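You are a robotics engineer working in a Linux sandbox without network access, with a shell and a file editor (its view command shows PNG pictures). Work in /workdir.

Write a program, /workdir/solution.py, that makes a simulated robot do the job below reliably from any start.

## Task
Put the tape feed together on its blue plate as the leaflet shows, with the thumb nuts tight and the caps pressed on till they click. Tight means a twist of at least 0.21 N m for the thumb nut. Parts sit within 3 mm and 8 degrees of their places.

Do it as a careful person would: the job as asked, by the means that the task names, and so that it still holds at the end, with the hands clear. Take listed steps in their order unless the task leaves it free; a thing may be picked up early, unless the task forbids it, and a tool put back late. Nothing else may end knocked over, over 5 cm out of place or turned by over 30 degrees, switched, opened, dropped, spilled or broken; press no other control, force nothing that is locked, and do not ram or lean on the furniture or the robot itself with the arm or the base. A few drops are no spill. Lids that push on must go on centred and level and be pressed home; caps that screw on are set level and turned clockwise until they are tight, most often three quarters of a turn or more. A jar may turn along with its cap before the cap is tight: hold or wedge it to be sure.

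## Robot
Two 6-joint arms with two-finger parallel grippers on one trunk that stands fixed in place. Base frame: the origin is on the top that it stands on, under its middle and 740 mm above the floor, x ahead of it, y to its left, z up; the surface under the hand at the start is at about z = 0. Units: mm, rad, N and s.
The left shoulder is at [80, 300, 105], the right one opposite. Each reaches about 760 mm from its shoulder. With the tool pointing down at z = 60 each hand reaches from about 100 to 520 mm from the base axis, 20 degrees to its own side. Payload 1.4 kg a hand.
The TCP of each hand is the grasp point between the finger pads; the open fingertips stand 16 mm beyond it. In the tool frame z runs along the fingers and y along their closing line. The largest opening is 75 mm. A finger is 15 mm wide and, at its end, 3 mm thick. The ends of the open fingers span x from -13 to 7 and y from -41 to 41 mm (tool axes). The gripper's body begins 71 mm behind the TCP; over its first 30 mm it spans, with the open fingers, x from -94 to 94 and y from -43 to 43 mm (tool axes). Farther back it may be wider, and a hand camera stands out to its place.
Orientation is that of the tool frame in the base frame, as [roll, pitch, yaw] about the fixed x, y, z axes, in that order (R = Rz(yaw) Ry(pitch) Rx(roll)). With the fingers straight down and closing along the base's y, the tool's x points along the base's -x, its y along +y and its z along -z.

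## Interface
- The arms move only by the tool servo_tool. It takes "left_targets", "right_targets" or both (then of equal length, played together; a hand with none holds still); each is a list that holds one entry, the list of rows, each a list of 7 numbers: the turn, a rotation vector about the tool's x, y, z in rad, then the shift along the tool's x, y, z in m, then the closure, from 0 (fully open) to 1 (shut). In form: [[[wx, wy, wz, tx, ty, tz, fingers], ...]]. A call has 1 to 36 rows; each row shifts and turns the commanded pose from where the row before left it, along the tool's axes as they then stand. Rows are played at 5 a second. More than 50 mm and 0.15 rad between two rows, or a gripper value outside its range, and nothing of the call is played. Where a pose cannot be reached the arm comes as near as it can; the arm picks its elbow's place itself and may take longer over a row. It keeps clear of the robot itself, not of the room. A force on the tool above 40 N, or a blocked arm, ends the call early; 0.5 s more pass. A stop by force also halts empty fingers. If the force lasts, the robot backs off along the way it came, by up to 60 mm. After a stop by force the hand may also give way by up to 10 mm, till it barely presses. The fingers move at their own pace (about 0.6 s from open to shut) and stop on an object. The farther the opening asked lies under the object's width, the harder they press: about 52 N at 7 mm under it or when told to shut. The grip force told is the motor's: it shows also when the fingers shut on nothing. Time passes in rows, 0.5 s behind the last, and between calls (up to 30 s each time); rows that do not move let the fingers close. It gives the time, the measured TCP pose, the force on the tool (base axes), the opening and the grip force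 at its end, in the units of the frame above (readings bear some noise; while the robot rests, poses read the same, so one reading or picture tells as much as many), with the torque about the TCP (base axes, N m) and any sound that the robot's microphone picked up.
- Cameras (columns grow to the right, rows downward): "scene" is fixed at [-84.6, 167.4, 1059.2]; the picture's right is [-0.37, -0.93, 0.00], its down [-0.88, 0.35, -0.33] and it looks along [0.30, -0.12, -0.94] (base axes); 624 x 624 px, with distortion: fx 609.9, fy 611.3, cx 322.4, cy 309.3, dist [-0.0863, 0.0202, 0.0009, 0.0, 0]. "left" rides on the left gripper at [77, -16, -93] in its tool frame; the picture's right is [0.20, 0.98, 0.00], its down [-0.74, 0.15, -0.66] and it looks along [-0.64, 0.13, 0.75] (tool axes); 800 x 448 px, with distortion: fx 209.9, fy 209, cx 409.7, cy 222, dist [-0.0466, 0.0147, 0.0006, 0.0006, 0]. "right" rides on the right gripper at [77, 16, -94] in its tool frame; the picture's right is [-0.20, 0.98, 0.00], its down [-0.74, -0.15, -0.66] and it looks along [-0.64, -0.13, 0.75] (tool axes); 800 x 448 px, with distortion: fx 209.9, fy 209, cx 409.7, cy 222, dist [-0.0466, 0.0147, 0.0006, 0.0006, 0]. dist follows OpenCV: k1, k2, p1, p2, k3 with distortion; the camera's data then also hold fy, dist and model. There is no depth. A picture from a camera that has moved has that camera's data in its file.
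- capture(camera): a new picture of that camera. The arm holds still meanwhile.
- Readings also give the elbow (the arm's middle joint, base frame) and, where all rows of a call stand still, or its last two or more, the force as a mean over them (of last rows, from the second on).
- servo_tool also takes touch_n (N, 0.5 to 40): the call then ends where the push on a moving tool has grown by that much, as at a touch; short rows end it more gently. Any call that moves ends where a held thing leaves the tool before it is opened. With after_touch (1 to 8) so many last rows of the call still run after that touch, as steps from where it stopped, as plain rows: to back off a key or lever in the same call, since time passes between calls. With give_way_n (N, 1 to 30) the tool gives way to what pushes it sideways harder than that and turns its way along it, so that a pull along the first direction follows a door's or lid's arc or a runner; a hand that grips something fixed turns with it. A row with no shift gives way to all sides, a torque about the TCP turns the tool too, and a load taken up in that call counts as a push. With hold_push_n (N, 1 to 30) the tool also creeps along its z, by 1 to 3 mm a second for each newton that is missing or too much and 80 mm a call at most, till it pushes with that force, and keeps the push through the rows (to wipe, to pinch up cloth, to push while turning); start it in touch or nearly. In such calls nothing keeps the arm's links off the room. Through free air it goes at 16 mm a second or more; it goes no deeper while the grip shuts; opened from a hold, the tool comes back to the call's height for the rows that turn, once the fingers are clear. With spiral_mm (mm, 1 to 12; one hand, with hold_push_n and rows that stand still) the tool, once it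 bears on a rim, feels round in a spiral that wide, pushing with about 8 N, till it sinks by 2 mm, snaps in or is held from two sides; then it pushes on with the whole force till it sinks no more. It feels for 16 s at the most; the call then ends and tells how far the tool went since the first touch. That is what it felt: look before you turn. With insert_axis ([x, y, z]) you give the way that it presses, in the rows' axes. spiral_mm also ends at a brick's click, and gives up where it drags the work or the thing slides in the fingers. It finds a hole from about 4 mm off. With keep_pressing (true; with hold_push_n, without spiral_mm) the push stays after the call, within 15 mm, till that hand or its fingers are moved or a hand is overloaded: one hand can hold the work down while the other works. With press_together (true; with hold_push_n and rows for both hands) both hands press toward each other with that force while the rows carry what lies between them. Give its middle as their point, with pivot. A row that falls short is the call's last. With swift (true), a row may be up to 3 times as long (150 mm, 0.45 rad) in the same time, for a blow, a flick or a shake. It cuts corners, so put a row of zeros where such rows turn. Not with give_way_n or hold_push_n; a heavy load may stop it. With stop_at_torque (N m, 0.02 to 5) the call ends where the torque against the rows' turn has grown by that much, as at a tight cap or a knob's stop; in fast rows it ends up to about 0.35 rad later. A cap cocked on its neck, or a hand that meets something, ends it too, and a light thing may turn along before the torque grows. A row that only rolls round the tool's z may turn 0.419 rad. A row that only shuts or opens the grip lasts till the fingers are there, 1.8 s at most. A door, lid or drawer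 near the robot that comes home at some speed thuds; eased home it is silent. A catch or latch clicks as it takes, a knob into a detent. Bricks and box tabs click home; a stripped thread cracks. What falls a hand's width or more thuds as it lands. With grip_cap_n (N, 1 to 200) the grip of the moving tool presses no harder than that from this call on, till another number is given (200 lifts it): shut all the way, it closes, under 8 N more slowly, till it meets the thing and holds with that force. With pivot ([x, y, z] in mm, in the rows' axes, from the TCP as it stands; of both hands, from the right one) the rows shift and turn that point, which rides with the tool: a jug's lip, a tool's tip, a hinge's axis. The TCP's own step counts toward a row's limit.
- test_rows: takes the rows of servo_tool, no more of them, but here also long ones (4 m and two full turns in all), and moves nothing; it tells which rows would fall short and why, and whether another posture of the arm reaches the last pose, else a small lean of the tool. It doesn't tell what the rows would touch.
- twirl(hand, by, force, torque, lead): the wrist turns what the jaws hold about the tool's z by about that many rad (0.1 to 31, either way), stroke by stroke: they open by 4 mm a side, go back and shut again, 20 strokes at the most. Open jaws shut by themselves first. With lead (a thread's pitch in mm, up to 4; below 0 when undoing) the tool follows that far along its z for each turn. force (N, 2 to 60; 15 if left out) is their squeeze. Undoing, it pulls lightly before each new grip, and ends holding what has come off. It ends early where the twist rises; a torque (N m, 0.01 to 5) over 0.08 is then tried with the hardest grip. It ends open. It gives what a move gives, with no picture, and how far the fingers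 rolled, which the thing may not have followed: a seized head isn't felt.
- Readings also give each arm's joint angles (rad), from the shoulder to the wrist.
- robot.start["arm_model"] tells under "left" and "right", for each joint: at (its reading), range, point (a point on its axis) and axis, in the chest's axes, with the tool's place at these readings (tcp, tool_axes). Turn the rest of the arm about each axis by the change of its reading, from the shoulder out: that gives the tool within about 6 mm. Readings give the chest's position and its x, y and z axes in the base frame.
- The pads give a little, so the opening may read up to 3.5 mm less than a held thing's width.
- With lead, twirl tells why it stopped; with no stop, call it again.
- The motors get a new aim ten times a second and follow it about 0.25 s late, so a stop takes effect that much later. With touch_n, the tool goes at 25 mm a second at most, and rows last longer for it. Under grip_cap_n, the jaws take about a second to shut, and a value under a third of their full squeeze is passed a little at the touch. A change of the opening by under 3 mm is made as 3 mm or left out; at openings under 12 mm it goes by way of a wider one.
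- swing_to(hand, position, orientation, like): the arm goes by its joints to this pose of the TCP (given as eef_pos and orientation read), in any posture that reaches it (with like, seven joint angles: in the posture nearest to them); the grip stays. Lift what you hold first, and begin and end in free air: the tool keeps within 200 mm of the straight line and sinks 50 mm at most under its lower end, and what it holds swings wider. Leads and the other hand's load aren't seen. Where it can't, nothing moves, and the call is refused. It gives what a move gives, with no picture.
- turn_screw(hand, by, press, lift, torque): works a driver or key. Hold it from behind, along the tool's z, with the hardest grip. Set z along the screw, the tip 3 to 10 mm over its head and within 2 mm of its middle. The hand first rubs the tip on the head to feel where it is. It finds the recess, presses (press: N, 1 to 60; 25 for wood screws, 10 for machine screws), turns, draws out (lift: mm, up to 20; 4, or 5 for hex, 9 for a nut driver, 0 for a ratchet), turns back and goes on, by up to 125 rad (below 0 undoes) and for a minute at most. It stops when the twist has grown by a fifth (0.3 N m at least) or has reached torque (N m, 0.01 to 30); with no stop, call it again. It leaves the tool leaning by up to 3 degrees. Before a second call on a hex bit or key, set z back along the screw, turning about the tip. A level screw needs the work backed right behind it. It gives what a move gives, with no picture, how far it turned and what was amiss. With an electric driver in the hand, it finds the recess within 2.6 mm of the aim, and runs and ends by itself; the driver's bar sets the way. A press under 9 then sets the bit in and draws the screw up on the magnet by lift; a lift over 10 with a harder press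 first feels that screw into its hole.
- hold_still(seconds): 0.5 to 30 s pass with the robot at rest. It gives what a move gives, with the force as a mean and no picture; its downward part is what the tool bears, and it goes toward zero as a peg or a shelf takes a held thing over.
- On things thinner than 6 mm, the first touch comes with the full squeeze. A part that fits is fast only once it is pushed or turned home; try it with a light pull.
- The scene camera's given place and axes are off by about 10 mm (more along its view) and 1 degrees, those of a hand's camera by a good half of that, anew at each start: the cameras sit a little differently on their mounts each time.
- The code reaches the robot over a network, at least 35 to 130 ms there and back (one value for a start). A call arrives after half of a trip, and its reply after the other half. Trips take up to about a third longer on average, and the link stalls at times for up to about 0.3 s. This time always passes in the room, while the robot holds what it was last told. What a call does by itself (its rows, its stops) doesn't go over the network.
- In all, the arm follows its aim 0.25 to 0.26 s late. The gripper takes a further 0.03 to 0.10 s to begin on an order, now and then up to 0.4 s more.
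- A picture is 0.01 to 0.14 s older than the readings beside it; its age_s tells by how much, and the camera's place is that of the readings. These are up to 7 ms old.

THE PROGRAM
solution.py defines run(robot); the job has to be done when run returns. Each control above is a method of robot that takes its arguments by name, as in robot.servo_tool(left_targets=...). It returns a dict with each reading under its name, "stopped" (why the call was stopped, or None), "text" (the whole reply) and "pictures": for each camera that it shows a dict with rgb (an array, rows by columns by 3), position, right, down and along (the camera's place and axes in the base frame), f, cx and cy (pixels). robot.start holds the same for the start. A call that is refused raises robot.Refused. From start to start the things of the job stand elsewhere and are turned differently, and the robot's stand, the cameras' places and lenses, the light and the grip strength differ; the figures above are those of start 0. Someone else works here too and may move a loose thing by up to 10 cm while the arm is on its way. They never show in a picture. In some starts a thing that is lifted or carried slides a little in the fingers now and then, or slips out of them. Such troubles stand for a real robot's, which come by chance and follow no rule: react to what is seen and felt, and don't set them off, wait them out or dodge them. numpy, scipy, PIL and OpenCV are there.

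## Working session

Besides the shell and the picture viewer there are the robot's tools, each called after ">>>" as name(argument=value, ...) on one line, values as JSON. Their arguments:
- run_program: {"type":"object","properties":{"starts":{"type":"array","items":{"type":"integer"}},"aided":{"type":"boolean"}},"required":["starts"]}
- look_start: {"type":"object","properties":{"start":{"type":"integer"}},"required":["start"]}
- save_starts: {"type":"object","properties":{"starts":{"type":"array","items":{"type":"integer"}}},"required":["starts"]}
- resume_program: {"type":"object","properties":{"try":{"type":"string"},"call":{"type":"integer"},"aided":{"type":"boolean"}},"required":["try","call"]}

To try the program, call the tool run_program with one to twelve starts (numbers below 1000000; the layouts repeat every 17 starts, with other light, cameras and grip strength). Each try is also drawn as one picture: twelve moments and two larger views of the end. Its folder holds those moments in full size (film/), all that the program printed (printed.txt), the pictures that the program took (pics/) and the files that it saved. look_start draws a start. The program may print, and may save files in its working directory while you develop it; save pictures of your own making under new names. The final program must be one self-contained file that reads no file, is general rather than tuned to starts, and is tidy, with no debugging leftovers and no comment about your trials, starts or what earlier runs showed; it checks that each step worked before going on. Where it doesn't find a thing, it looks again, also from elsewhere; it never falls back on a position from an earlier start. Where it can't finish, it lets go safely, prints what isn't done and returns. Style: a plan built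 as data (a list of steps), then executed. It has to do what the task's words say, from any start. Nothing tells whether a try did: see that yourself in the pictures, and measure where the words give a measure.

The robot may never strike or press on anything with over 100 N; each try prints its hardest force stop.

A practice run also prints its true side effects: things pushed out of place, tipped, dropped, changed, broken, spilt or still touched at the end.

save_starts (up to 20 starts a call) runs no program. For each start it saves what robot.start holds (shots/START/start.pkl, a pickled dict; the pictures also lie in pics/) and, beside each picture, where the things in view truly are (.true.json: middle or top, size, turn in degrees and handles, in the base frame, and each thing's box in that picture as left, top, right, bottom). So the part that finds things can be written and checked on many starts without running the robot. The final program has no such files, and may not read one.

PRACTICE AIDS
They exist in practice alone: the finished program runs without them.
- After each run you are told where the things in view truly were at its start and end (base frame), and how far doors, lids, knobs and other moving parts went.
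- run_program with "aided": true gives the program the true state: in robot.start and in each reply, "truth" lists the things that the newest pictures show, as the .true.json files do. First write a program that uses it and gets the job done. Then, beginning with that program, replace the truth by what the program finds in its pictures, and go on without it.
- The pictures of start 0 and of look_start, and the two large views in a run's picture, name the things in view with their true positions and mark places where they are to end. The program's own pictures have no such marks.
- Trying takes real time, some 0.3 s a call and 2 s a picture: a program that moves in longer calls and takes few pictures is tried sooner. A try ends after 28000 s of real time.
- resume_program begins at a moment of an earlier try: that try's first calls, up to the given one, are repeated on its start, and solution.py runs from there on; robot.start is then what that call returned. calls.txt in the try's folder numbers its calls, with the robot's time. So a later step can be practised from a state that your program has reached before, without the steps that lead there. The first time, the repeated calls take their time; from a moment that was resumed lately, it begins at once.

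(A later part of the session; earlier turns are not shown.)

```bash
cd /workdir; cat src/d_model.py src/e_hand.py src/f_bench.py src/g_plan.py
```

```text
# ---------------------------------------------------------------- where the hands truly are

SIDES = ('left', 'right')
JOINTS = [0, 1, 3, 4, 5, 6]


def read_pose(reply, side):
    roll, pitch, yaw = reply[side + '_orientation']
    return Pose(reply[side + '_eef_pos'], turn([0, 0, yaw]) @ turn([0, pitch, 0]) @ turn([roll, 0, 0]))


class Chain:
    """The joints of an arm, as its readings have them."""

    def __init__(self, start, side):
        model, chest = start['arm_model'][side], np.array(start['chest position'], float)
        axes = np.array(start['chest axes'], float)
        self.home, self.limits = np.array(model['at'])[JOINTS], np.array(model['range'])[JOINTS]
        self.points = np.array(model['point'])[JOINTS] @ axes + chest
        self.axes = unit(np.array(model['axis'])[JOINTS] @ axes)
        u, _, v = np.linalg.svd((np.array(model['tool_axes']) @ axes).T)
        self.tool = Pose(np.array(model['tcp']) @ axes + chest, u @ v)

    def forward(self, angles):
        """The tool's pose, and the twist that each joint gives it."""
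        R, shift, axes, points = np.eye(3), np.zeros(3), [], []
        for axis, point, angle in zip(self.axes, self.points, angles - self.home):
            axes.append(R @ axis)
            points.append(R @ point + shift)
            R = R @ turn(axis * angle)
            shift = points[-1] - R @ point
        pose, axes = Pose(shift, R) @ self.tool, np.array(axes)
        return pose, np.vstack([np.cross(axes, pose.p - np.array(points)).T, axes.T])

    def bearing(self, point):
        return float(np.arctan2(*(point - self.points[0])[1::-1]))

    def solve(self, pose, angles=None):
        """Joint angles for a pose, or None."""
        if angles is None:
            angles, bearing = self.home.copy(), self.bearing(pose.p)
            angles[0] = bearing * self.axes[0, 2]
            angles[5] = wrap(pose.yaw - bearing) * np.sign(self.axes[5, 2])
        scale = np.array([1, 1, 1, 200, 200, 200.0])
        for _ in range(25):
            at, twists = self.forward(angles)
            miss, twists = at.twist_to(pose) * scale, twists * scale[:, None]
            if miss @ miss < 1e-3:
                return angles
            step = np.linalg.solve(twists.T @ twists + 10 * np.eye(6), twists.T @ miss)
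            angles = angles + step / max(1, np.abs(step).max() / 0.5)
        return None

    def slack(self, angles):
        """How far the nearest joint is from its end, or the elbow from being stretched."""
        if angles is None:
            return -1.0
        ends = np.minimum(angles - self.limits[:, 0], self.limits[:, 1] - angles)
        return float(min(ends.min(), angles[2] - 0.45))


class Calibration:
    """The errors of both arms' joints and camera mounts, and the plate's pose, fitted to all views so far.

    Per arm the unknowns are six joint offsets, the sag of four joints and the twist of the camera's mount.
    """
    ARM = np.r_[0.01, 0.01, 0.025, 0.05, 0.05, 0.05, [0.012] * 4, [5.0] * 3, [0.008] * 3]
    SPREADS = np.r_[ARM, ARM, 25, 25, 0.05]
    PLAY = stiffness(0.45, 0.0028)

    def __init__(self, start, plate):
        self.chains = {side: Chain(start, side) for side in SIDES}
        self.mounts = {side: read_pose(start, side).inverse @ camera_pose(start['pictures'][side]) for side in SIDES}
        self.first_plate, self.values, self.views = plate, np.zeros(len(self.SPREADS)), []

    def _own(self, side):
        return SIDES.index(side) * len(self.ARM) + np.arange(len(self.ARM))

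    @property
    def plate(self):
        x, y, yaw = self.values[-3:]
        return self.first_plate.nudged(np.array([x, y, 0, 0, 0, yaw]))

    def mount(self, side):
        """The camera in the tool frame."""
        return self.mounts[side].nudged(self.values[self._own(side)[10:]])

    def errors(self, side, angles):
        """True less read joint angles."""
        own, twists = self.values[self._own(side)], self.chains[side].forward(angles)[1]
        return own[:6] - np.r_[0, own[6:10] * twists[2, 1:5] / 300, 0]

    def tool(self, side, read, angles):
        """The true pose of a tool that is read as given."""
        chain = self.chains[side]
        return chain.forward(angles + self.errors(side, angles))[0] @ chain.forward(angles)[0].inverse @ read

    def add(self, side, fit, camera, reading=None):
        """Takes in a fit of the plate (with the arm's reading) or of the fingers, made for that camera pose."""
        local = np.kron(np.eye(2), camera.R.T)
        self.views.append((side, camera.inverse @ fit.pose, local @ fit.information @ local.T, reading))
        for _ in range(2):
            total, pull = np.diag(1 / self.SPREADS ** 2), -self.values / self.SPREADS ** 2
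            for view in self.views:
                miss, rates, weight = self._compare(*view)
                weight = weight / (1 + miss @ weight @ miss / 25)
                total += rates.T @ weight @ rates
                pull += rates.T @ weight @ miss
            self.values = self.values + np.linalg.solve(total, pull)

    def _compare(self, side, seen, information, reading):
        """The twist from the expected to the seen camera pose, its rates with the unknowns, and its weight."""
        own, rates = self._own(side), np.zeros((6, len(self.values)))
        tool, target = (self.tool(side, *reading), self.plate) if reading else (Pose(), Pose())
        camera = tool @ self.mount(side)
        rates[:, own[10:]] = np.kron(np.eye(2), tool.R)
        axes, to_target = np.kron(np.eye(2), camera.R), carry(target.p - camera.p)
        weight = to_target.T @ axes @ information @ axes.T @ to_target
        play = stiffness(0.1, 0.001)
        if reading:
            twists = self.chains[side].forward(reading[1])[1]
            rates[:, own[:6]] = carry(camera.p - tool.p) @ twists
            rates[:, own[6:10]] = -rates[:, own[1:5]] * twists[2, 1:5] / 300
            rates[:, -3:] = -carry(camera.p - target.p)[:, [0, 1, 5]]
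            play = self.PLAY
        weight = weight - weight @ np.linalg.solve(weight + play, weight)
        return camera.twist_to(target @ seen.inverse), rates, weight


def carry(lever):
    """Takes a twist about one point to the same motion as a twist about a point that lies a lever away."""
    matrix = np.eye(6)
    matrix[:3, 3:] = np.cross(np.eye(3), lever).T
    return matrix


# ---------------------------------------------------------------- moving a hand

DOWN = np.diag([-1.0, 1.0, -1.0])


class Failure(Exception):
    """Something did not work out as it should."""


def leaning(bearing, lean):
    """The turn that swings the fingertips of a hanging tool toward that bearing."""
    return turn(np.array([np.sin(bearing), -np.cos(bearing), 0]) * lean)


def clearance(points, obstacles, floor=-1.0):
    return min(body.gap(points, floor) for body in obstacles)


class Hand:
    """One arm with its gripper and camera. It is given true poses, and commands those that the motors read."""

    def __init__(self, robot, side, calibration):
        self.robot, self.side, self.calibration = robot, side, calibration
        self.chain = calibration.chains[side]
        self.reply = robot.start
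        self.command = self.read
        self.asked = WIDEST
        self.load = None

    def reading(self, name):
        return self.reply[f'{self.side}_{name}']

    @property
    def read(self):
        return read_pose(self.reply, self.side)

    @property
    def angles(self):
        return np.array(self.reading('joint angles'))[JOINTS]

    @property
    def pose(self):
        return self.calibration.tool(self.side, self.read, self.angles)

    def solve(self, pose, near=None, slack=0.03):
        """The joint readings at which the tool truly has this pose, or None."""
        true = self.chain.solve(pose, near)
        if true is None:
            return None
        read = true - self.calibration.errors(self.side, true)
        return read if min(self.chain.slack(true) + 0.02, self.chain.slack(read)) > slack else None

    def points(self):
        """Points on the gripper and on what it holds, in the tool frame."""
        held = [self.load.pose(self.load.shape.points)] if self.load else []
        return np.vstack([gripper_points(self.reading('opening'))] + held)

    def play(self, poses, speed=200.0, rest=0, **options):
        """Takes the commanded pose through these poses. Tells whether nothing cut the move short."""
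        rows, closure = [], 1 - self.asked / WIDEST
        for goal in poses:
            twist = self.command.twist_to(goal)
            count = int(max(np.linalg.norm(twist[:3]) / speed * 5, np.linalg.norm(twist[3:]) / 0.13)) + 1
            for _ in range(count):
                rows.append([*(twist[3:] @ self.command.R / count), *(twist[:3] @ self.command.R / count / 1000), closure])
                self.command = self.command.nudged(twist / count)
        rows = np.array(rows + [[0, 0, 0, 0, 0, 0, closure]] * rest).tolist()
        for first in range(0, len(rows), 36):
            if not self.call(self.robot.servo_tool, **{self.side + '_targets': [rows[first:first + 36]]}, **options):
                return False
        return True

    def call(self, control, **arguments):
        self.reply = control(**arguments)
        cut = bool(self.reply['stopped']) or any(words in self.reply['text'] for words in ('now the measured', 'out of reach'))
        if cut:
            self.command = self.read
        return not cut

    def step_to(self, pose, **options):
        """Moves the command by as much as the tool lacks to this pose, so that the arm's lag is made up for."""
        ends = [self.solve(end, self.angles, slack=-1) for end in (self.pose, pose)]
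        if any(end is None for end in ends):
            raise Failure('a pose is out of reach')
        here, there = (self.chain.forward(end)[0] for end in ends)
        return self.play([self.command.nudged(here.twist_to(there))], **options)

    def settle(self, pose, within=1.0, tries=5, speed=60.0):
        """Steps toward a pose in free air till the tool is that near it."""
        for _ in range(tries):
            miss = self.pose.twist_to(pose)
            if np.linalg.norm(miss[:3]) < within and np.linalg.norm(miss[3:]) < 0.015 * within:
                return
            self.step_to(pose, speed=speed)

    def grip(self, opening, **options):
        self.asked = float(np.clip(opening, 0, WIDEST))
        self.play([], rest=1, **options)
        return self.reading('opening')

    def lifted(self, pose, height):
        """Joint readings for a pose taken up to that height, leaning outward as far as the wrist needs it."""
        bearing, spot = self.chain.bearing(pose.p), np.r_[pose.p[:2], max(pose.p[2], height)]
        options = (self.solve(Pose(spot, leaning(bearing, lean) @ pose.R), slack=0.06) for lean in np.arange(0, 0.7, 0.08))
        return next((angles for angles in options if angles is not None), None)

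    def route(self, stops):
        """Joint readings along straight lines between the stops."""
        legs = [np.linspace(a, b, int(np.abs(b - a).max() / 0.09) + 2)[1:] for a, b in zip(stops, stops[1:])]
        return np.vstack(legs)

    def travel(self, goal, obstacles):
        """Goes to a pose through free air, by the lowest way that leaves room enough."""
        end, points, start = self.solve(goal), self.points(), self.pose
        if end is None:
            raise Failure('a pose is out of reach')
        needed = min(14, *(clearance(pose(points), obstacles) - 2 for pose in (start, goal)))
        ways = []
        for height in (0, 80, 115, 145, 180):
            stops = [self.lifted(pose, height) for pose in (start, goal) if pose.p[2] < height]
            if any(stop is None for stop in stops):
                continue
            route = self.route([self.angles, *stops, end])
            swept = [self.chain.forward(angles + self.calibration.errors(self.side, angles))[0](points) for angles in route]
            ways.append((clearance(np.vstack(swept), obstacles), route))
            if ways[-1][0] >= needed:
                break
        room, route = max(ways, key=lambda way: way[0])
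        if room < min(needed, 4):
            raise Failure('there is no free way for the hand')
        if not self.play([self.chain.forward(angles)[0] for angles in route]):
            raise Failure('the hand was stopped on its way')

    def look(self):
        picture = self.robot.capture(camera=self.side)['pictures'][self.side]
        return Shot(picture, self.pose @ self.calibration.mount(self.side))

    def screens(self):
        """What of the hand's own hides things from its camera."""
        held = [Body(self.load.shape, self.pose @ self.load.pose)] if self.load else []
        return [Body(fingers(self.reading('opening')), self.pose)] + held


# ---------------------------------------------------------------- what is where

# Views of the plate from which an arm is calibrated: distance short of its middle, height, roll and lean.
PLATE_VIEWS = ((70, 135, 0, 0.25), (50, 125, 0.7, 0.2), (150, 130, 0, 0), (50, 125, -0.7, 0.2), (190, 200, 0, 0.55),
               (0, 115, -1.3, 0.2), (-20, 120, 0, 0.4), (0, 115, 1.3, 0.2))
TRUNK = Body(Shape([Drum(60, 0, 25), Drum(45, 25, 600)]), Pose())
TABLE = Body(Shape([block(-300, 900, -900, 900, -20, 0)]), Pose())
LOW_AIR = Body(Shape([block(-300, 900, -900, 900, -20, 40)]), Pose())
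SHOULDER = Shape([Drum(55, 0, 330)])


class Bench:
    """The two hands and all that is known of the things on the top."""

    def __init__(self, robot):
        self.robot = robot
        picture = robot.start['pictures']['scene']
        plate = find_plate(Shot(picture, camera_pose(picture)))
        self.calibration = Calibration(robot.start, plate)
        self.hands = [Hand(robot, side, self.calibration) for side in SIDES]
        self.fixtures = [TRUNK] + [Body(SHOULDER, Pose((*hand.chain.points[0][:2], 0))) for hand in self.hands]
        self.loose, self.seated, self.out = [], [], list(self.hands)

    def assembly(self, plate=None):
        """The plate and the parts that are on it."""
        plate = plate or self.calibration.plate
        return [Body(PLATE, plate)] + [Body(part.shape, plate @ part.pose) for part in self.seated]

    def obstacles(self, but=None):
        return self.fixtures + self.assembly() + [part for part in self.loose if part is not but]

    def park(self, hand):
        bearing = 1.25 * np.sign(hand.chain.points[0][1])
        spot = np.r_[hand.chain.points[0][:2] + 270 * np.array([np.cos(bearing), np.sin(bearing)]), 175]
        hand.travel(Pose(spot, leaning(bearing, 0.3) @ turn(UP * bearing) @ DOWN), self.obstacles() + [LOW_AIR])
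        self.out.remove(hand)

    def send(self, hand, goal):
        """Takes a hand to a pose, with the other one out of its way."""
        for other in [other for other in self.out if other is not hand]:
            self.park(other)
        self.out = [hand]
        hand.travel(goal, self.obstacles() + [LOW_AIR])

    def calibrate(self, hand):
        base, count = hand.chain.points[0], 0
        for short, height, roll, lean in PLATE_VIEWS:
            middle = self.calibration.plate.p
            bearing = hand.chain.bearing(middle)
            poses = (Pose(np.r_[base[:2] + radius * np.array([np.cos(bearing), np.sin(bearing)]), height],
                          leaning(bearing, lean) @ turn(UP * (bearing + roll)) @ DOWN)
                     for radius in np.arange(flat_gap(middle, base) - short, 150, -15))
            pose = next((pose for pose in poses if hand.solve(pose, slack=0.08) is not None), None)
            if pose is None:
                continue
            self.send(hand, pose)
            shot = hand.look()
            if count < 4:
                self.fit_fingers(hand, shot, first=count == 0)
            count += self.fit_plate(hand, shot, rough=count < 3) is not None
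        if count < 5:
            raise Failure(f'the {hand.side} hand could not make out the plate')

    def fit_fingers(self, hand, shot, first):
        """Finds how the camera sits on the gripper."""
        shot.pose = self.calibration.mount(hand.side)
        fit = fit_body(shot, Body(fingers(hand.reading('opening')), Pose()), stiffness(5, 0.01), (),
                       (25, 12, 5) if first else (5,),
                       select=lambda p: (p[:, 0] > -47) & (p[:, 2] > -53) & ((p[:, 0] < 6.9) | (np.abs(p[:, 1]) > 39.5)))
        if fit.colour > 0.7:
            self.calibration.add(hand.side, fit, shot.pose)
        shot.pose = hand.pose @ self.calibration.mount(hand.side)

    def fit_plate(self, hand, shot, rough=False):
        """The plate's pose as this view has it, or None. The view adds to the calibration."""
        plate, *parts = self.assembly()
        lever = carry(shot.pose.p - plate.pose.p)
        prior = lever.T @ (stiffness(15, 0.06) if rough else stiffness(2.5, 0.01)) @ lever
        screens = hand.screens() + parts + self.loose
        for reach in (40, 20, 8) if rough else (8,):
            fit = best_fit(shot, plate, prior, screens, reach)
            plate = Body(PLATE, fit.pose)
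        if fit.support < 0.6:
            return None
        in_view = shot.pose.inverse @ fit.pose
        self.calibration.add(hand.side, fit, shot.pose, (hand.read, hand.angles))
        shot.pose = hand.pose @ self.calibration.mount(hand.side)
        return shot.pose @ in_view


# ---------------------------------------------------------------- choosing a grasp

LEANS = (0.0, 0.12, 0.24, 0.36, 0.48, 0.6)


def grip_pose(kind, lean):
    """The tool in the frame of a part that it grips, leaning about its closing line."""
    R = leaning(0, lean) @ DOWN
    return Pose(UP * (kind.tips + FINGER_FRONT * np.sin(lean)) - R @ (0.5, 0, FINGER_TIP), R)


def hover_rise(kind):
    """How far above its grip the hand waits, clear of the part."""
    return max(kind.bounds[1][2] + 14, 54) - kind.tips


def best_stance(hand, kind, lean, spot, rise, opening, obstacles):
    """The cost and the pose, turned as suits the hand best, at which it can take or leave a part at that spot."""
    bearing, grip, points = hand.chain.bearing(spot.p), grip_pose(kind, lean), gripper_points(opening)
    yaws = bearing + np.arange(-7, 8) * 0.27 if kind.round else spot.yaw + np.array([0, np.pi])
    best = np.inf, None
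    for yaw in sorted(yaws, key=lambda yaw: abs(wrap(yaw - bearing))):
        cost, stance = 0.5 * abs(wrap(yaw - bearing)), Pose.upright(spot.p, yaw)
        if cost > best[0]:
            break
        tool = stance @ grip
        top = hand.solve(tool.shifted(UP * rise))
        bottom = None if top is None else hand.solve(tool, top)
        if bottom is None:
            continue
        room = clearance(np.vstack([tool(points) + UP * up for up in np.linspace(0, rise, 4)]), obstacles,
                         floor=spot.p[2] + kind.tips)
        slack = min(hand.chain.slack(top), hand.chain.slack(bottom))
        cost += 15 * max(0.12 - slack, 0) + 0.03 * max(14 - room, 0) ** 2
        if room > 2.5 and cost < best[0]:
            best = cost, stance
    return best


@dataclass
class Carry:
    """Which hand takes a part, with how much lean, and how the part is turned where it is taken and left."""
    cost: float
    hand: Hand
    lean: float
    source: Pose
    target: Pose
```

```bash
cd /workdir; cat dev/exp.py dev/e2.py dev/lib.py dev/sv.py dev/t7.py; ls runs shots shots/0 shots/0/pics
```

```text
import pickle, time
KN={'brake washer':WASHER,'reel platter':PLATTER,'small tape reel':REEL,'keeper disc':KEEPER,'roller bush':BUSH,'roller bridge':BRIDGE,'thumb nut':NUT,'post cap':CAP,'drive roller':DRIVE_ROLLER,'pinch roller':PINCH_ROLLER,'guide roller':GUIDE_ROLLER,'tape guide':TAPE_GUIDE}
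np.set_printoptions(linewidth=220, suppress=True, precision=1)
LOG=open('log.txt','w'); SHOTS=[]
def log(*a): print(*a,file=LOG,flush=True)
_look=Hand.look
def look(self):
    r=self.robot.capture(camera=self.side); picture=r['pictures'][self.side]
    s=Shot(picture, self.pose @ self.calibration.mount(self.side))
    SHOTS.append(dict(pic=picture,side=self.side,cam=(s.pose.p,s.pose.R),tool=(self.pose.p,self.pose.R),opening=self.reading('opening'),truth=r.get('truth'),tag=TAG[0],t=self.reply['time_s'],
        plate=(self.calibration.plate.p,self.calibration.plate.R),load=self.load and (self.load.shape.name,self.load.pose.p,self.load.pose.R)))
    return s
Hand.look=look
TAG=['cal']
KEYS=('stops so far','time_s','left_','right_','chest ')
_call=Hand.call
def call(self,control,**a):
    ok=_call(self,control,**a)
    extra=[l for l in self.reply['text'].split('\n') if not l.startswith(KEYS) and 'joints allow' not in l]
    if extra or not ok: log('    >>',self.reply['stopped'],extra)
    return ok
Hand.call=call
def st(h,tag,goal=None):
    m=(goal.twist_to(h.pose)*[1,1,1,57.3,57.3,57.3]) if goal else ''
    log('  ',tag,'t',h.reply['time_s'],'miss',m,'lag',h.read.p-h.command.p,'F',h.reading('force'),'T',h.reading('wrist_torque'),'op',h.reading('opening'),h.reading('gripper_force'))
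def run(robot):
    try: experiment(robot)
    finally: pickle.dump(SHOTS,open('shots.pkl','wb'))
def truth_parts(robot,b):
    T=robot.start['truth']
    for t in T:
        if t['name'] in KN:
            k=KN[t['name']]; b.loose.append(Body(k,Pose.upright([*t['centre'][:2],0],np.radians(t['yaw']+90))))
STEPS=[(BUSH,FAR_AXLE,12,70.4),(BUSH,NEAR_AXLE,12,70.4),(WASHER,SPINDLE,12,74.9),(PLATTER,SPINDLE,20,74.9),(PINCH_ROLLER,FAR_AXLE,22,70.4),(DRIVE_ROLLER,NEAR_AXLE,22,70.4),
 (GUIDE_ROLLER,FAR_GUIDE,20,53.5),(GUIDE_ROLLER,NEAR_GUIDE,20,53.5),(REEL,SPINDLE,23,74.9),(BRIDGE,(0.1,-66.3),44.4,70.4),(KEEPER,SPINDLE,43,74.9),(TAPE_GUIDE,(0,-116.7),12,27),
 (CAP,NEAR_GUIDE,45,53.5),(CAP,FAR_GUIDE,45,53.5),(NUT,NEAR_AXLE,54.4,70.4),(NUT,SPINDLE,59,74.9),(NUT,FAR_AXLE,54.4,70.4)]
def do(b,kind,at,seat,entry):
    plate=b.calibration.plate; opts=[]; t0=time.time()
    for part in b.loose:
        if part.shape is not kind: continue
        for h in b.hands:
            for lean in LEANS:
                c1,src=best_stance(h,kind,lean,part.pose,hover_rise(kind),min(75,kind.width+24),b.obstacles(part))
                if src is None: continue
                c2,dst=best_stance(h,kind,lean,plate@Pose((*at,seat)),entry-seat+16,kind.width+10,b.obstacles(part))
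                if dst is not None: opts.append((c1+c2+3*lean,part,h,lean,src,dst))
    if not opts: log('NO PLAN',kind.name); return
    cost,part,h,lean,src,dst=min(opts,key=lambda o:o[0])
    log(kind.name,h.side,'cost %.1f lean %.2f yaws %.1f %.1f'%(cost,lean,src.yaw,dst.yaw),'%.1fs'%(time.time()-t0))
    grip=grip_pose(kind,lean); h.asked=min(75,kind.width+24)
    b.send(h,(src@grip).shifted(UP*hover_rise(kind)))
    TAG[0]='hover '+kind.name
    shot=h.look(); f=best_fit(shot,part,stiffness([15,15,1],[0.004,0.004,0.1]),h.screens(),40)
    f=best_fit(shot,Body(kind,f.pose),stiffness([15,15,1],[0.004,0.004,0.1]),h.screens(),8)
    log('   seen',f.pose.p-part.pose.p,'%.2f %.2f %.2f'%(f.support,f.colour,f.share))
    yaw=src.yaw if kind.round else src.yaw+wrap(f.pose.yaw-src.yaw,np.pi)
    src=Pose.upright(f.pose.p,yaw); goal=src@grip
    h.settle(goal.shifted(UP*(kind.bounds[1][2]+8-kind.tips)),2.0)
    h.step_to(goal.shifted(UP*4),speed=60)
    h.settle(goal,1.5,3); st(h,'at',goal)
    TAG[0]='grasp '+kind.name
    shot=h.look(); f=best_fit(shot,Body(kind,src),stiffness([3,3,1.5],[0.004,0.004,0.03]),h.screens(),6)
    log('   seen',f.pose.p-src.p,'%.2f %.2f %.2f'%(f.support,f.colour,f.share))
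    h.grip(kind.width-3.5 if kind is WASHER else 0); st(h,'shut',goal)
    held=h.pose.inverse@f.pose; held.p[1]=0
    h.load=Body(kind,held); b.loose.remove(part)
    h.step_to(h.pose.shifted(UP*hover_rise(kind)),speed=100)
    def refit(tag):
        TAG[0]=tag+' '+kind.name
        shot=h.look(); T=h.pose; A=np.kron(np.eye(2),T.R)
        f=best_fit(shot,Body(kind,T@h.load.pose),A@stiffness([2,0.7,1.5],[0.01,0.02,0.02])@A.T,h.screens()[:1],6)
        new=T.inverse@f.pose
        log('   held',new.p,h.load.pose.twist_to(new)*[1,1,1,57.3,57.3,57.3],'%.2f %.2f %.2f'%(f.support,f.colour,f.share))
        if kind is not WASHER: h.load.pose=new
        return shot
    refit('held')
    local=plate.inverse@dst
    def aim(z): return (plate@local).shifted(plate.R[:,2]*(z-seat))@h.load.pose.inverse
    Z=lambda:(plate.inverse@h.pose@h.load.pose).p[2]
    b.send(h,aim(entry+15))
    h.step_to(aim(entry+7),speed=40)
    shot=refit('post'); seen=b.fit_plate(h,shot)
    log('   plate',None if seen is None else seen([*at,entry])-b.calibration.plate([*at,entry]))
    plate=seen or b.calibration.plate
    top=entry
    for attempt in range(8):
        for n,z in enumerate((4,2.5,2,2,2,2,2,2)):
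            h.step_to(aim(top+z),speed=30)
            if n and flat_gap(h.pose.p,aim(0).p)<0.7: break
        st(h,'aimed %d'%n,aim(top+2))
        lack=0
        while lack<6 and Z()>seat+1:
            z=Z(); step=min(6 if z>top-5 else 10,z-seat+2)
            h.step_to(aim(z-step),speed=25); lack=max(0,lack+step-(z-Z())-0.5); st(h,'down z=%.1f'%Z(),aim(Z()))
        if Z()<(entry-4 if kind in(CAP,NUT) else seat+3.5): break
        top=Z(); log('   BLOCKED at %.1f'%top); h.step_to(aim(top+lack+3),speed=30)
    else: raise Failure('blocked')
    if kind is CAP:
        for z in range(6):
            h.step_to(aim(Z()-3),speed=15); st(h,'cap z=%.1f'%Z(),aim(Z()))
            if 'snap' in h.reply['text'] or h.reading('force')[2]>20: break
    if kind is NUT:
        z=Z(); c=plate([*at,z]); br=h.chain.bearing(c); total=0
        ys=br+np.arange(-20,21)*0.1
        ok=[h.solve(Pose.upright(c,y)@grip,slack=0.06) is not None for y in ys]
        log('   range',''.join('#' if o else '.' for o in ok))
        i=j=int(np.argmin(np.abs(ys-br-wrap(dst.yaw-br))))
        while i>0 and ok[i-1]: i-=1
        while j<40 and ok[j+1]: j+=1
        lo,hi=ys[i],ys[j]; yaw=br+wrap(dst.yaw-br)
        def sweep(to,dz,**o):
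            n=int(abs(to-yaw)/0.12)+1; P=[]
            for k in range(1,n+1):
                a=h.solve(Pose.upright(plate([*at,z+dz*k/n]),yaw+(to-yaw)*k/n)@grip,slack=-1); P.append(h.chain.forward(a)[0])
            return h.play(P,**o)
        h.load=None
        for k in range(40):
            ok=sweep(lo,-1.5,stop_at_torque=0.25); now=br+wrap(h.pose.yaw-br); total+=yaw-now; yaw=now
            st(h,'stroke %.1f'%total,Pose.upright(plate([*at,z]),lo)@grip)
            if not ok:
                for m in range(3):
                    h.play([h.command.nudged(np.r_[0,0,0,0,0,-0.03])],rest=2); st(h,'more',Pose.upright(plate([*at,z]),yaw)@grip)
                    if h.reading('wrist_torque')[2]>0.5: break
            h.grip(kind.width+18)
            TAG[0]='stroke'; h.look(); tr=[t for t in SHOTS[-1]['truth'] if t['name']=='thumb nut' and t['centre'][2]>30]
            tr=min(tr,key=lambda t:flat_gap(t['centre'],c)); log('      truth',tr['centre'],tr['yaw'],tr['tilt'],tr['foot_top_z']); z=tr['foot_top_z'][0]
            if not ok: break
            sweep(hi,0); yaw=hi; st(h,'back',Pose.upright(plate([*at,z]),hi)@grip)
            h.settle(Pose.upright(plate([*at,z]),hi)@grip,2.0,3); h.grip(kind.width-5)
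    h.grip(kind.width+10); st(h,'open')
    b.seated.append(Body(kind,Pose((*at,seat))))
    h.load=None
    h.step_to(h.pose.shifted(UP*(entry-seat+10)),speed=100)
    TAG[0]='after '+kind.name; h.look()
def experiment(robot):
    b=Bench(robot); truth_parts(robot,b); b.loose.append(Body(CAP,Pose((432,-221,0))))
    for h in b.hands: b.calibrate(h); log(h.side,np.degrees(b.calibration.values[b.calibration._own(h.side)[:10]]),b.calibration.plate.p)
    for s in STEPS:
        try: do(b,*s)
        except Failure as e: log('FAIL',e); break
import glob, os
_src=''.join(open(f).read() for f in sorted(glob.glob('/workdir/src/*.py')))
open('/tmp/sol.py','w').write(_src)
exec(compile(_src,'/tmp/sol.py','exec'))
import pickle, sys, time
from vw import mont
np.set_printoptions(linewidth=220, suppress=True, precision=2)
def draw(pic, shot, bodies, centre, half, out=400, screens=(), col=(0,255,255)):
    u=shot.project(np.array(centre,float)); k=out/2/half
    M=np.array([[-k,0,out/2+u[0]*k],[0,-k,out/2+u[1]*k]])
    im=cv2.warpAffine(pic['rgb'],M,(out,out),flags=cv2.INTER_CUBIC)
    for b in bodies:
        o=Outline(shot,b,screens)
        for q in o.pixels@M[:,:2].T+M[:,2]: cv2.circle(im,(int(round(q[0])),int(round(q[1]))),1 if k>3 else 0,col,-1)
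    return im
import sys; sys.path.insert(0,'dev')
from lib import *
KB={k.name:k for k in KINDS}
def show(run,pats,half=90,out=400,cols=4,path='v/a.png',idx=None):
    L=pickle.load(open(f'runs/{run}/shots.pkl','rb')); ims=[]
    for i,e in enumerate(L):
        if (idx is None and any(p in e['tag'] for p in pats)) or (idx is not None and i in idx):
            S=Shot(e['pic'],Pose(*e['cam'])); T=Pose(*e['tool']); B=[]
            if e['load']: B.append(Body(KB[e['load'][0]],T@Pose(*e['load'][1:])))
            im=draw(e['pic'],S,B,T([0,0,25]),half,out)
            cv2.putText(im,'%d %s %.0f'%(i,e['tag'],e['t']),(4,16),0,0.5,(255,255,0)); ims.append(im)
    mont(ims,cols,path)
if __name__=='__main__':
    a=sys.argv[2:]
    half=int(a.pop(0)[1:]) if a[0][0]=='h' and a[0][1:].isdigit() else 80
    show(sys.argv[1],a,half,idx=[int(x) for x in a] if a[0].isdigit() else None)
import sys,json; sys.path.insert(0,'dev')
from lib import *
import glob
for k in range(17):
    s=pickle.load(open(f'shots/{k}/start.pkl','rb'))
    sc=Shot(s['pictures']['scene'],camera_pose(s['pictures']['scene'])); P=find_plate(sc)
    T={}
    for f in glob.glob(f'shots/{k}/pics/*.true.json'):
        for t in json.load(open(f))['things']: T[(t['name'],tuple(t['centre']))]=t
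    B=[Chain(s,side).points[0] for side in SIDES]
    r=lambda p:min(flat_gap(p,b) for b in B)
    out=f'{k:2d} base {B[0][:2].round()} {B[1][:2].round()} plate {P.p[:2].round()} {np.degrees(P.yaw):.0f} r:'+' '.join('%d'%r(P([*a,0])) for a in (SPINDLE,NEAR_GUIDE,FAR_GUIDE,NEAR_AXLE,FAR_AXLE))+f' n={len(T)} '
    for t in T.values():
        c=t['centre']; b=min(B,key=lambda b:flat_gap(c,b))
        if t['name'] in('roller bridge','tape guide'): out+=' %s r%d rel%d'%(t['name'][:8],r(c),np.degrees(wrap(np.radians(t['yaw']+90)-np.arctan2(c[1]-b[1],c[0]-b[0]),np.pi)))
        elif r(c)>460 or r(c)<150: out+=' %s(%d,%d)r%d'%(t['name'].split()[-1],c[0],c[1],r(c))
    print(out)
print(Chain(s,'left').limits.T, Chain(s,'left').points, Chain(s,'left').axes)
runs:
002_start1
003_start0
004_start0
005_start0
005_start3
005_start7
006_start3
007_start7
008_start0
009_start0
010_start0

shots:
0
1
10
11
12
13
14
15
16
2
3
4
5
6
7
8
9

shots/0:
pics
start.pkl

shots/0/pics:
000_left.json
000_left.png
000_left.true.json
000_right.json
000_right.png
000_right.true.json
000_scene.json
000_scene.png
000_scene.true.json
```

View /workdir/start0/pics/000_scene.png

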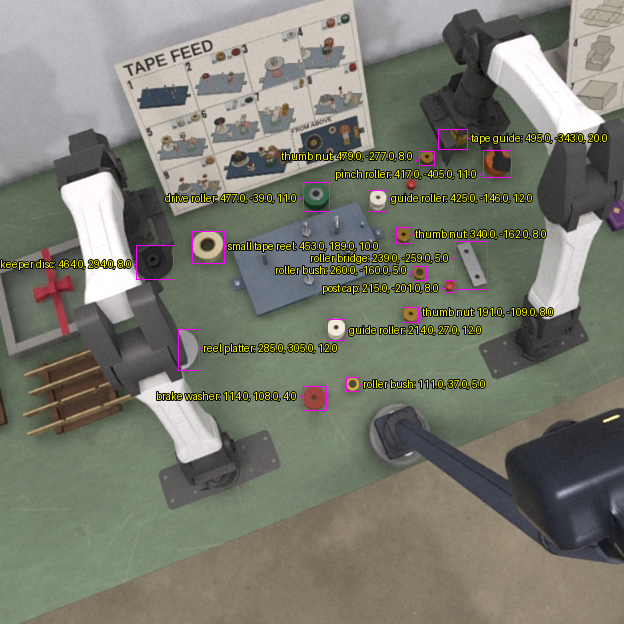

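```bash
cd /workdir; grep -n "^thumb nut" runs/010_start0/log.txt; awk '/^thumb nut/{c++} c>=2' runs/010_start0/log.txt | grep -v "down z\|aimed" | cut -c1-210 | head -120
```

```text
228:thumb nut right cost 0.4 lean 0.12 yaws 0.1 0.7 0.9s
275:thumb nut left cost 0.4 lean 0.12 yaws -1.3 -0.5 0.9s
324:thumb nut right cost 0.7 lean 0.24 yaws 0.5 0.6 0.4s
thumb nut left cost 0.4 lean 0.12 yaws -1.3 -0.5 0.9s
   seen [15.  -2.6  1.4] 0.86 1.00 1.00
   at t 721.0 miss [-0.3 -2.5  0.8 -0.2 -0.2 -0.2] lag [-0.8 -0.3 -1.6] F [-1.5, 4.6, -1.4] T [-0.03, -0.01, -0.04] op 51.8 0.0
   seen [-2.9 -2.   0.5] 0.94 1.00 1.00
   shut t 722.7 miss [-0.6 -1.4  0.9 -0.1 -0.2 -0.2] lag [-1.1  0.9 -1.5] F [1.9, -4.2, 4.2] T [-0.01, 0.01, -0.03] op 26.8 52.1
   held [ 2.3  0.1 20.4] [ 1.1  0.1 -0.9  0.   0.8 -0. ] 0.98 1.00 0.85
   held [ 2.3  0.1 20.3] [ 0.   0.  -0.  -0.1 -0.4  0.1] 0.89 1.00 0.85
   plate [-0.4 -0.5 -1. ]
   range #########################################
   stroke 2.0 t 736.0 miss [-0.8  0.4 -0.5 -0.8 -0.6  1.8] lag [-0.9  0.4  0.7] F [1.0, -1.8, 8.6] T [-0.08, 0.07, 0.03] op 26.8 51.8
      truth [380.0, 100.0, 74.0] -1.0 0 [66.0, 81.0]
   back t 744.7 miss [-0.6  2.3 -3.5  0.  -0.3 -1.6] lag [-0.8  2.2 -3.6] F [3.3, -1.5, 0.0] T [-0.03, -0.03, -0.05] op 45.6 0.0
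   stroke 5.9 t 755.1 miss [-0.5  0.7 -1.1 -0.5 -0.7  1.3] lag [-0.6  0.7  0.1] F [1.1, -1.7, 8.7] T [-0.09, 0.05, 0.05] op 26.8 30.4
      truth [380.0, 100.0, 73.0] 133.0 0 [65.0, 80.0]
   back t 763.8 miss [-0.5  2.4 -4.   0.1 -0.2 -1.5] lag [-0.6  2.4 -4.1] F [3.1, -1.3, 0.6] T [-0.01, -0.01, -0.04] op 45.8 0.1
   stroke 9.9 t 774.4 miss [ 0.1  0.9 -2.1 -0.5 -0.1  2.1] lag [-0.1  0.9 -0.8] F [0.5, -2.1, 5.4] T [-0.13, -0.12, 0.08] op 26.4 30.8
      truth [380.0, 100.0, 72.0] -96.0 0 [64.0, 79.0]
   back t 783.0 miss [ 0.3  3.5 -4.6  0.1 -0.4 -1.6] lag [ 0.1  3.4 -4.7] F [4.2, -2.7, 0.3] T [-0.03, -0.01, -0.04] op 45.6 0.1
   stroke 13.9 t 792.4 miss [-1.3  0.4 -0.9 -1.  -0.6  1.8] lag [-1.5  0.4  0.2] F [0.8, -2.6, 10.4] T [-0.05, 0.03, 0.04] op 27.2 31.0
      truth [380.0, 100.0, 71.0] 34.0 0 [64.0, 79.0]
   back t 801.0 miss [ 0.3  4.2 -4.3  0.  -0.3 -1.4] lag [ 0.1  4.1 -4.4] F [2.1, -1.3, -0.3] T [-0.06, -0.03, -0.02] op 45.2 0.1
   stroke 17.8 t 810.4 miss [-0.5  0.9 -0.7 -1.  -0.5  2. ] lag [-0.7  0.9  0.5] F [1.9, -2.0, 11.3] T [-0.15, 0.05, 0.08] op 26.4 29.8
      truth [380.0, 100.0, 70.0] 169.0 0 [63.0, 78.0]
   back t 819.0 miss [-1.   3.8 -5.9  0.  -0.1 -1.3] lag [-1.2  3.8 -6. ] F [3.0, -0.8, 0.1] T [-0.02, -0.03, -0.01] op 45.6 0.0
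   stroke 21.8 t 829.0 miss [-0.4  1.1 -2.  -0.9 -0.4  2.3] lag [-0.5  1.1 -0.8] F [1.3, -2.2, 6.7] T [-0.1, 0.02, 0.03] op 26.8 30.2
      truth [380.0, 100.0, 70.0] -64.0 0 [62.0, 77.0]
   back t 837.7 miss [-0.5  4.1 -4.4  0.  -0.2 -1.2] lag [-0.7  4.  -4.5] F [3.2, -1.8, -0.4] T [-0.02, -0.03, -0.02] op 45.6 0.0
   stroke 25.8 t 847.5 miss [-0.8  0.6 -2.1 -1.3 -0.4  2.4] lag [-0.9  0.6 -1. ] F [0.8, -2.8, 11.3] T [-0.03, 0.11, 0.03] op 27.0 30.7
      truth [380.0, 100.0, 69.0] 68.0 0 [61.0, 76.0]
   back t 856.0 miss [-1.3  4.6 -5.1 -0.  -0.1 -1.1] lag [-1.5  4.5 -5.2] F [3.4, -2.2, 0.4] T [0.04, 0.01, 0.0] op 45.0 0.2
   stroke 29.7 t 865.3 miss [-0.7  0.6 -1.3 -0.9 -0.3  2.6] lag [-0.8  0.6 -0.1] F [0.3, -2.2, 10.7] T [-0.18, -0.02, 0.03] op 26.4 25.7
      truth [380.0, 100.0, 68.0] -159.0 0 [60.0, 75.0]
   back t 873.8 miss [-1.2  4.2 -6.4 -0.1 -0.2 -1. ] lag [-1.5  4.2 -6.5] F [3.4, -1.0, -0.1] T [-0.04, -0.02, -0.01] op 45.4 0.0
   stroke 33.7 t 884.5 miss [ 0.1  1.4 -1.6 -0.9 -1.2  1.9] lag [ 0.   1.4 -0.5] F [-0.1, -1.4, 8.9] T [-0.1, 0.03, 0.04] op 27.0 30.9
      truth [380.0, 100.0, 67.0] -29.0 0 [60.0, 75.0]
   back t 893.2 miss [-1.2  5.4 -6.4  0.1  0.2 -0.7] lag [-1.5  5.3 -6.5] F [-0.4, 0.4, -1.7] T [-0.02, 0.0, -0.03] op 46.0 0.1
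   stroke 37.6 t 902.7 miss [-0.1  1.5 -1.6 -1.2 -0.7  2.7] lag [-0.3  1.5 -0.5] F [0.9, -1.3, 10.2] T [-0.14, 0.13, 0.05] op 26.6 28.8
      truth [380.0, 100.0, 66.0] 108.0 0 [59.0, 74.0]
   back t 911.1 miss [-1.5  4.2 -5.7 -0.2 -0.1 -0.8] lag [-1.8  4.2 -5.8] F [3.6, -1.5, -0.3] T [0.0, -0.01, -0.02] op 45.6 0.0
    >> stopped in row 8 (left hand): the torque grew by the amount asked; the commanded pose is now the measured one ['stopped in row 8 (left hand): the torque grew by the amount asked; the commanded pose is no
   stroke 38.3 t 916.2 miss [  -1.5   -1.4    0.5    0.7   -2.4 -171.5] lag [0. 0. 0.] F [0.9, 0.1, 2.7] T [0.08, 0.02, -0.14] op 26.8 31.6
   more t 917.4 miss [ 0.7  0.3  0.5 -1.7 -0.6 -0. ] lag [ 0.  -0.1  0. ] F [1.8, -1.0, 3.4] T [0.19, 0.15, 0.05] op 26.8 31.5
   more t 918.5 miss [ 0.5  0.1  0.5 -1.7 -0.5 -0.3] lag [-0.2 -0.3  0. ] F [-1.1, 0.3, 2.4] T [0.06, 0.05, 0.3] op 26.8 31.9
   more t 919.7 miss [ 0.4 -0.   0.4 -1.7 -0.6 -0.9] lag [-0.3 -0.4 -0.1] F [-3.2, 0.8, -0.2] T [0.14, 0.17, 0.4] op 26.8 31.1
      truth [380.0, 100.0, 66.0] 65.0 0 [59.0, 74.0]
   open t 921.5 miss  lag [-1.   0.7 -0.4] F [-3.7, 1.4, -0.7] T [0.03, 0.04, 0.02] op 37.8 0.0
thumb nut right cost 0.7 lean 0.24 yaws 0.5 0.6 0.4s
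   seen [13.8 -1.3 -1.5] 0.91 1.00 1.00
   at t 936.0 miss [ 0.6  0.2 -0.3 -0.1 -0.   0.1] lag [ 3.  -0.7  1.1] F [-1.4, -0.3, 1.9] T [0.0, 0.02, 0.0] op 51.2 0.1
   seen [ 1.3  0.7 -0.2] 0.90 1.00 1.00
   shut t 937.0 miss [ 1.6  0.4 -0.9  0.   0.1 -0.1] lag [ 4.  -0.5  0.5] F [-4.4, -1.3, 1.7] T [0.01, -0.03, 0.02] op 26.4 51.7
   held [ 0.9 -0.3 20.9] [-0.8 -0.3  0.2 -0.2 -0.4  0.1] 0.94 1.00 0.81
   held [ 0.8 -0.5 21.1] [-0.2 -0.2  0.2 -0.  -0.4  0. ] 0.90 1.00 0.76
   plate [-1.1  0.7  0.4]
   BLOCKED at 68.3
   BLOCKED at 67.8
   range ..#####################################..
   stroke 1.7 t 963.6 miss [ 0.2 -0.7  0.5 -0.8  1.1  3.1] lag [ 0.2 -0.6  2.2] F [-4.3, -5.1, 2.4] T [0.29, -0.25, 0.07] op 26.4 52.0
      truth [392.0, -46.0, 70.0] -76.0 0 [62.0, 77.0]
   back t 971.4 miss [ 4.1  1.9  0.5 -0.1  0.1 -0.6] lag [4.1 2.  0.5] F [-4.6, -2.4, -1.6] T [0.01, -0.05, -0.01] op 45.4 0.0
   stroke 5.3 t 981.3 miss [-0.2  0.5 -1.9 -0.6  1.1  3.3] lag [-0.2  0.5 -0.2] F [-4.3, -3.3, -0.1] T [-0.03, 0.04, 0.06] op 26.8 30.3
      truth [392.0, -46.0, 69.0] 76.0 0 [61.0, 76.0]
   back t 989.2 miss [ 3.6  2.8  0.4 -0.2  0.2 -0.4] lag [3.6 2.9 0.5] F [-4.6, -3.8, -2.0] T [-0.03, -0.04, -0.06] op 45.8 0.1
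   stroke 8.8 t 998.3 miss [ 0.   0.3 -0.9 -0.8  1.3  3.4] lag [-0.   0.4  0.8] F [-4.4, -4.1, 0.7] T [0.0, 0.05, 0.04] op 27.0 30.9
      truth [392.0, -46.0, 68.0] -130.0 0 [61.0, 76.0]
   back t 1006.1 miss [ 4.   4.4  0.5 -0.3  0.7 -0.3] lag [4.  4.5 0.7] F [-4.6, -3.2, -2.6] T [0.03, -0.02, -0.02] op 46.0 0.1
   stroke 12.4 t 1015.3 miss [-0.2 -0.1 -0.7 -1.6  1.1  3.3] lag [-0.1 -0.   1.1] F [-4.1, -5.7, -0.2] T [0.1, 0.01, 0.08] op 27.2 31.6
      truth [392.0, -46.0, 67.0] 25.0 0 [60.0, 75.0]
   back t 1023.3 miss [ 2.4  5.3  2.3 -0.3  0.6  0.2] lag [2.5 5.3 2.5] F [-2.7, -2.0, -0.1] T [0.0, -0.01, -0.01] op 45.2 0.0
   stroke 15.9 t 1032.4 miss [ 0.8 -0.7 -1.5 -1.8  1.6  3.3] lag [ 0.8 -0.6  0.4] F [-5.4, -6.1, -0.4] T [0.21, -0.22, 0.04] op 26.8 30.7
      truth [392.0, -46.0, 67.0] -175.0 0 [59.0, 74.0]
   back t 1040.3 miss [ 3.2  6.3  2.7 -0.1  0.4 -0.5] lag [3.3 6.3 2.8] F [-4.4, -2.2, -1.6] T [-0.01, -0.03, -0.02] op 45.6 0.0
   stroke 19.5 t 1051.1 miss [-0.6  0.6 -0.7 -2.   1.   2.7] lag [-0.5  0.7  1.2] F [-4.7, -5.8, 0.7] T [0.06, 0.06, 0.08] op 26.6 30.3
      truth [392.0, -46.0, 66.0] -20.0 0 [59.0, 74.0]
   back t 1059.0 miss [ 3.1  7.4  2.9 -0.1  0.3  0.1] lag [3.2 7.4 3. ] F [-5.3, -2.9, -1.7] T [0.0, -0.06, -0.03] op 45.6 0.0
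   stroke 23.0 t 1070.1 miss [-0.3  1.1 -0.7 -2.   1.6  3.4] lag [-0.2  1.2  1.3] F [-5.4, -6.0, -0.5] T [0.09, -0.06, 0.06] op 26.8 30.2
      truth [392.0, -46.0, 65.0] 131.0 0 [58.0, 73.0]
   back t 1078.2 miss [ 1.6  8.2  2.5 -0.2  0.6  0.1] lag [1.7 8.2 2.7] F [-4.7, -3.0, -1.2] T [-0.01, -0.02, -0.04] op 45.6 0.0
   stroke 26.5 t 1088.5 miss [-0.1  0.6 -0.6 -2.4  1.3  3.4] lag [-0.   0.7  1.4] F [-4.1, -6.4, -0.6] T [-0.02, 0.04, 0.09] op 26.8 29.4
      truth [392.0, -46.0, 65.0] -77.0 0 [57.0, 72.0]
   back t 1096.3 miss [ 1.9  9.3  3.7 -0.2  0.7 -0.3] lag [2.  9.3 3.9] F [-3.7, -3.2, -0.2] T [-0.01, -0.05, -0.01] op 45.6 0.0
   stroke 30.1 t 1106.7 miss [-0.7  1.5  2.  -2.3  1.3  3.5] lag [-0.6  1.6  4. ] F [-4.7, -5.1, -0.5] T [0.0, 0.04, 0.07] op 26.4 29.4
      truth [392.0, -46.0, 64.0] 74.0 0 [56.0, 71.0]
   back t 1114.5 miss [ 1.2 10.   4.3 -0.4  0.8 -0.6] lag [1.3 9.9 4.5] F [-4.7, -2.8, -1.2] T [-0.05, -0.04, -0.03] op 45.6 0.5
   stroke 33.6 t 1125.2 miss [-0.4  1.   0.4 -2.8  1.2  3.4] lag [-0.2  1.   2.5] F [-3.9, -7.4, 0.0] T [0.03, 0.06, 0.03] op 26.8 30.0
      truth [392.0, -46.0, 63.0] -136.0 0 [56.0, 71.0]
   back t 1133.0 miss [-0.5 11.5  2.6 -0.3  1.4 -0.6] lag [-0.4 11.4  2.9] F [1.7, 1.7, 0.6] T [0.04, 0.0, -0.03] op 45.6 0.0
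   stroke 37.2 t 1142.4 miss [-0.5  1.4  0.8 -3.2  1.7  4.4] lag [-0.3  1.5  3. ] F [-4.0, -7.5, -0.2] T [0.04, 0.0, 0.21] op 26.8 29.9
      truth [392.0, -46.0, 62.0] 15.0 0 [55.0, 70.0]
   back t 1150.3 miss [-0.2 11.3  4.2 -0.3  1.1 -0.1] lag [-0.1 11.2  4.5] F [-5.3, -2.7, -2.2] T [0.01, 0.0, -0.01] op 45.8 0.8
    >> stopped in row 11 (right hand): the held thing left the tool; the commanded pose is now the measured one ['stopped in row 11 (right hand): the held thing left the tool; the commanded pose is now the meas
   stroke 38.3 t 1157.4 miss [  5.1  11.5   2.9   0.8  -0.9 138.5] lag [0. 0. 0.] F [-1.2, -0.6, -1.1] T [0.0, 0.0, -0.03] op 21.0 0.0
   more t 1158.5 miss [ 5.2 17.6  2.1  0.9  0.3 -0.3] lag [ 0.4 -0.1 -0.8] F [3.5, 1.6, 1.5] T [-0.03, 0.03, 0.05] op 21.0 0.4
   more t 1159.9 miss [ 5.6 18.4  4.1  1.   0.3 -2.1] lag [0.8 0.8 1.1] F [-2.5, -1.7, -1.2] T [0.04, -0.01, 0.0] op 21.0 0.0
   more t 1161.1 miss [ 5.  19.1  3.7  1.1  0.5 -4. ] lag [0.3 1.6 0.7] F [-3.3, -3.4, -2.0] T [0.02, 0.01, 0.04] op 21.0 0.2
      truth [392.0, -46.0, 62.0] 11.0 0 [55.0, 70.0]
   open t 1163.1 miss  lag [0.4 1.2 0.8] F [-1.1, -0.3, 0.2] T [0.03, -0.01, 0.03] op 38.0 0.0
```

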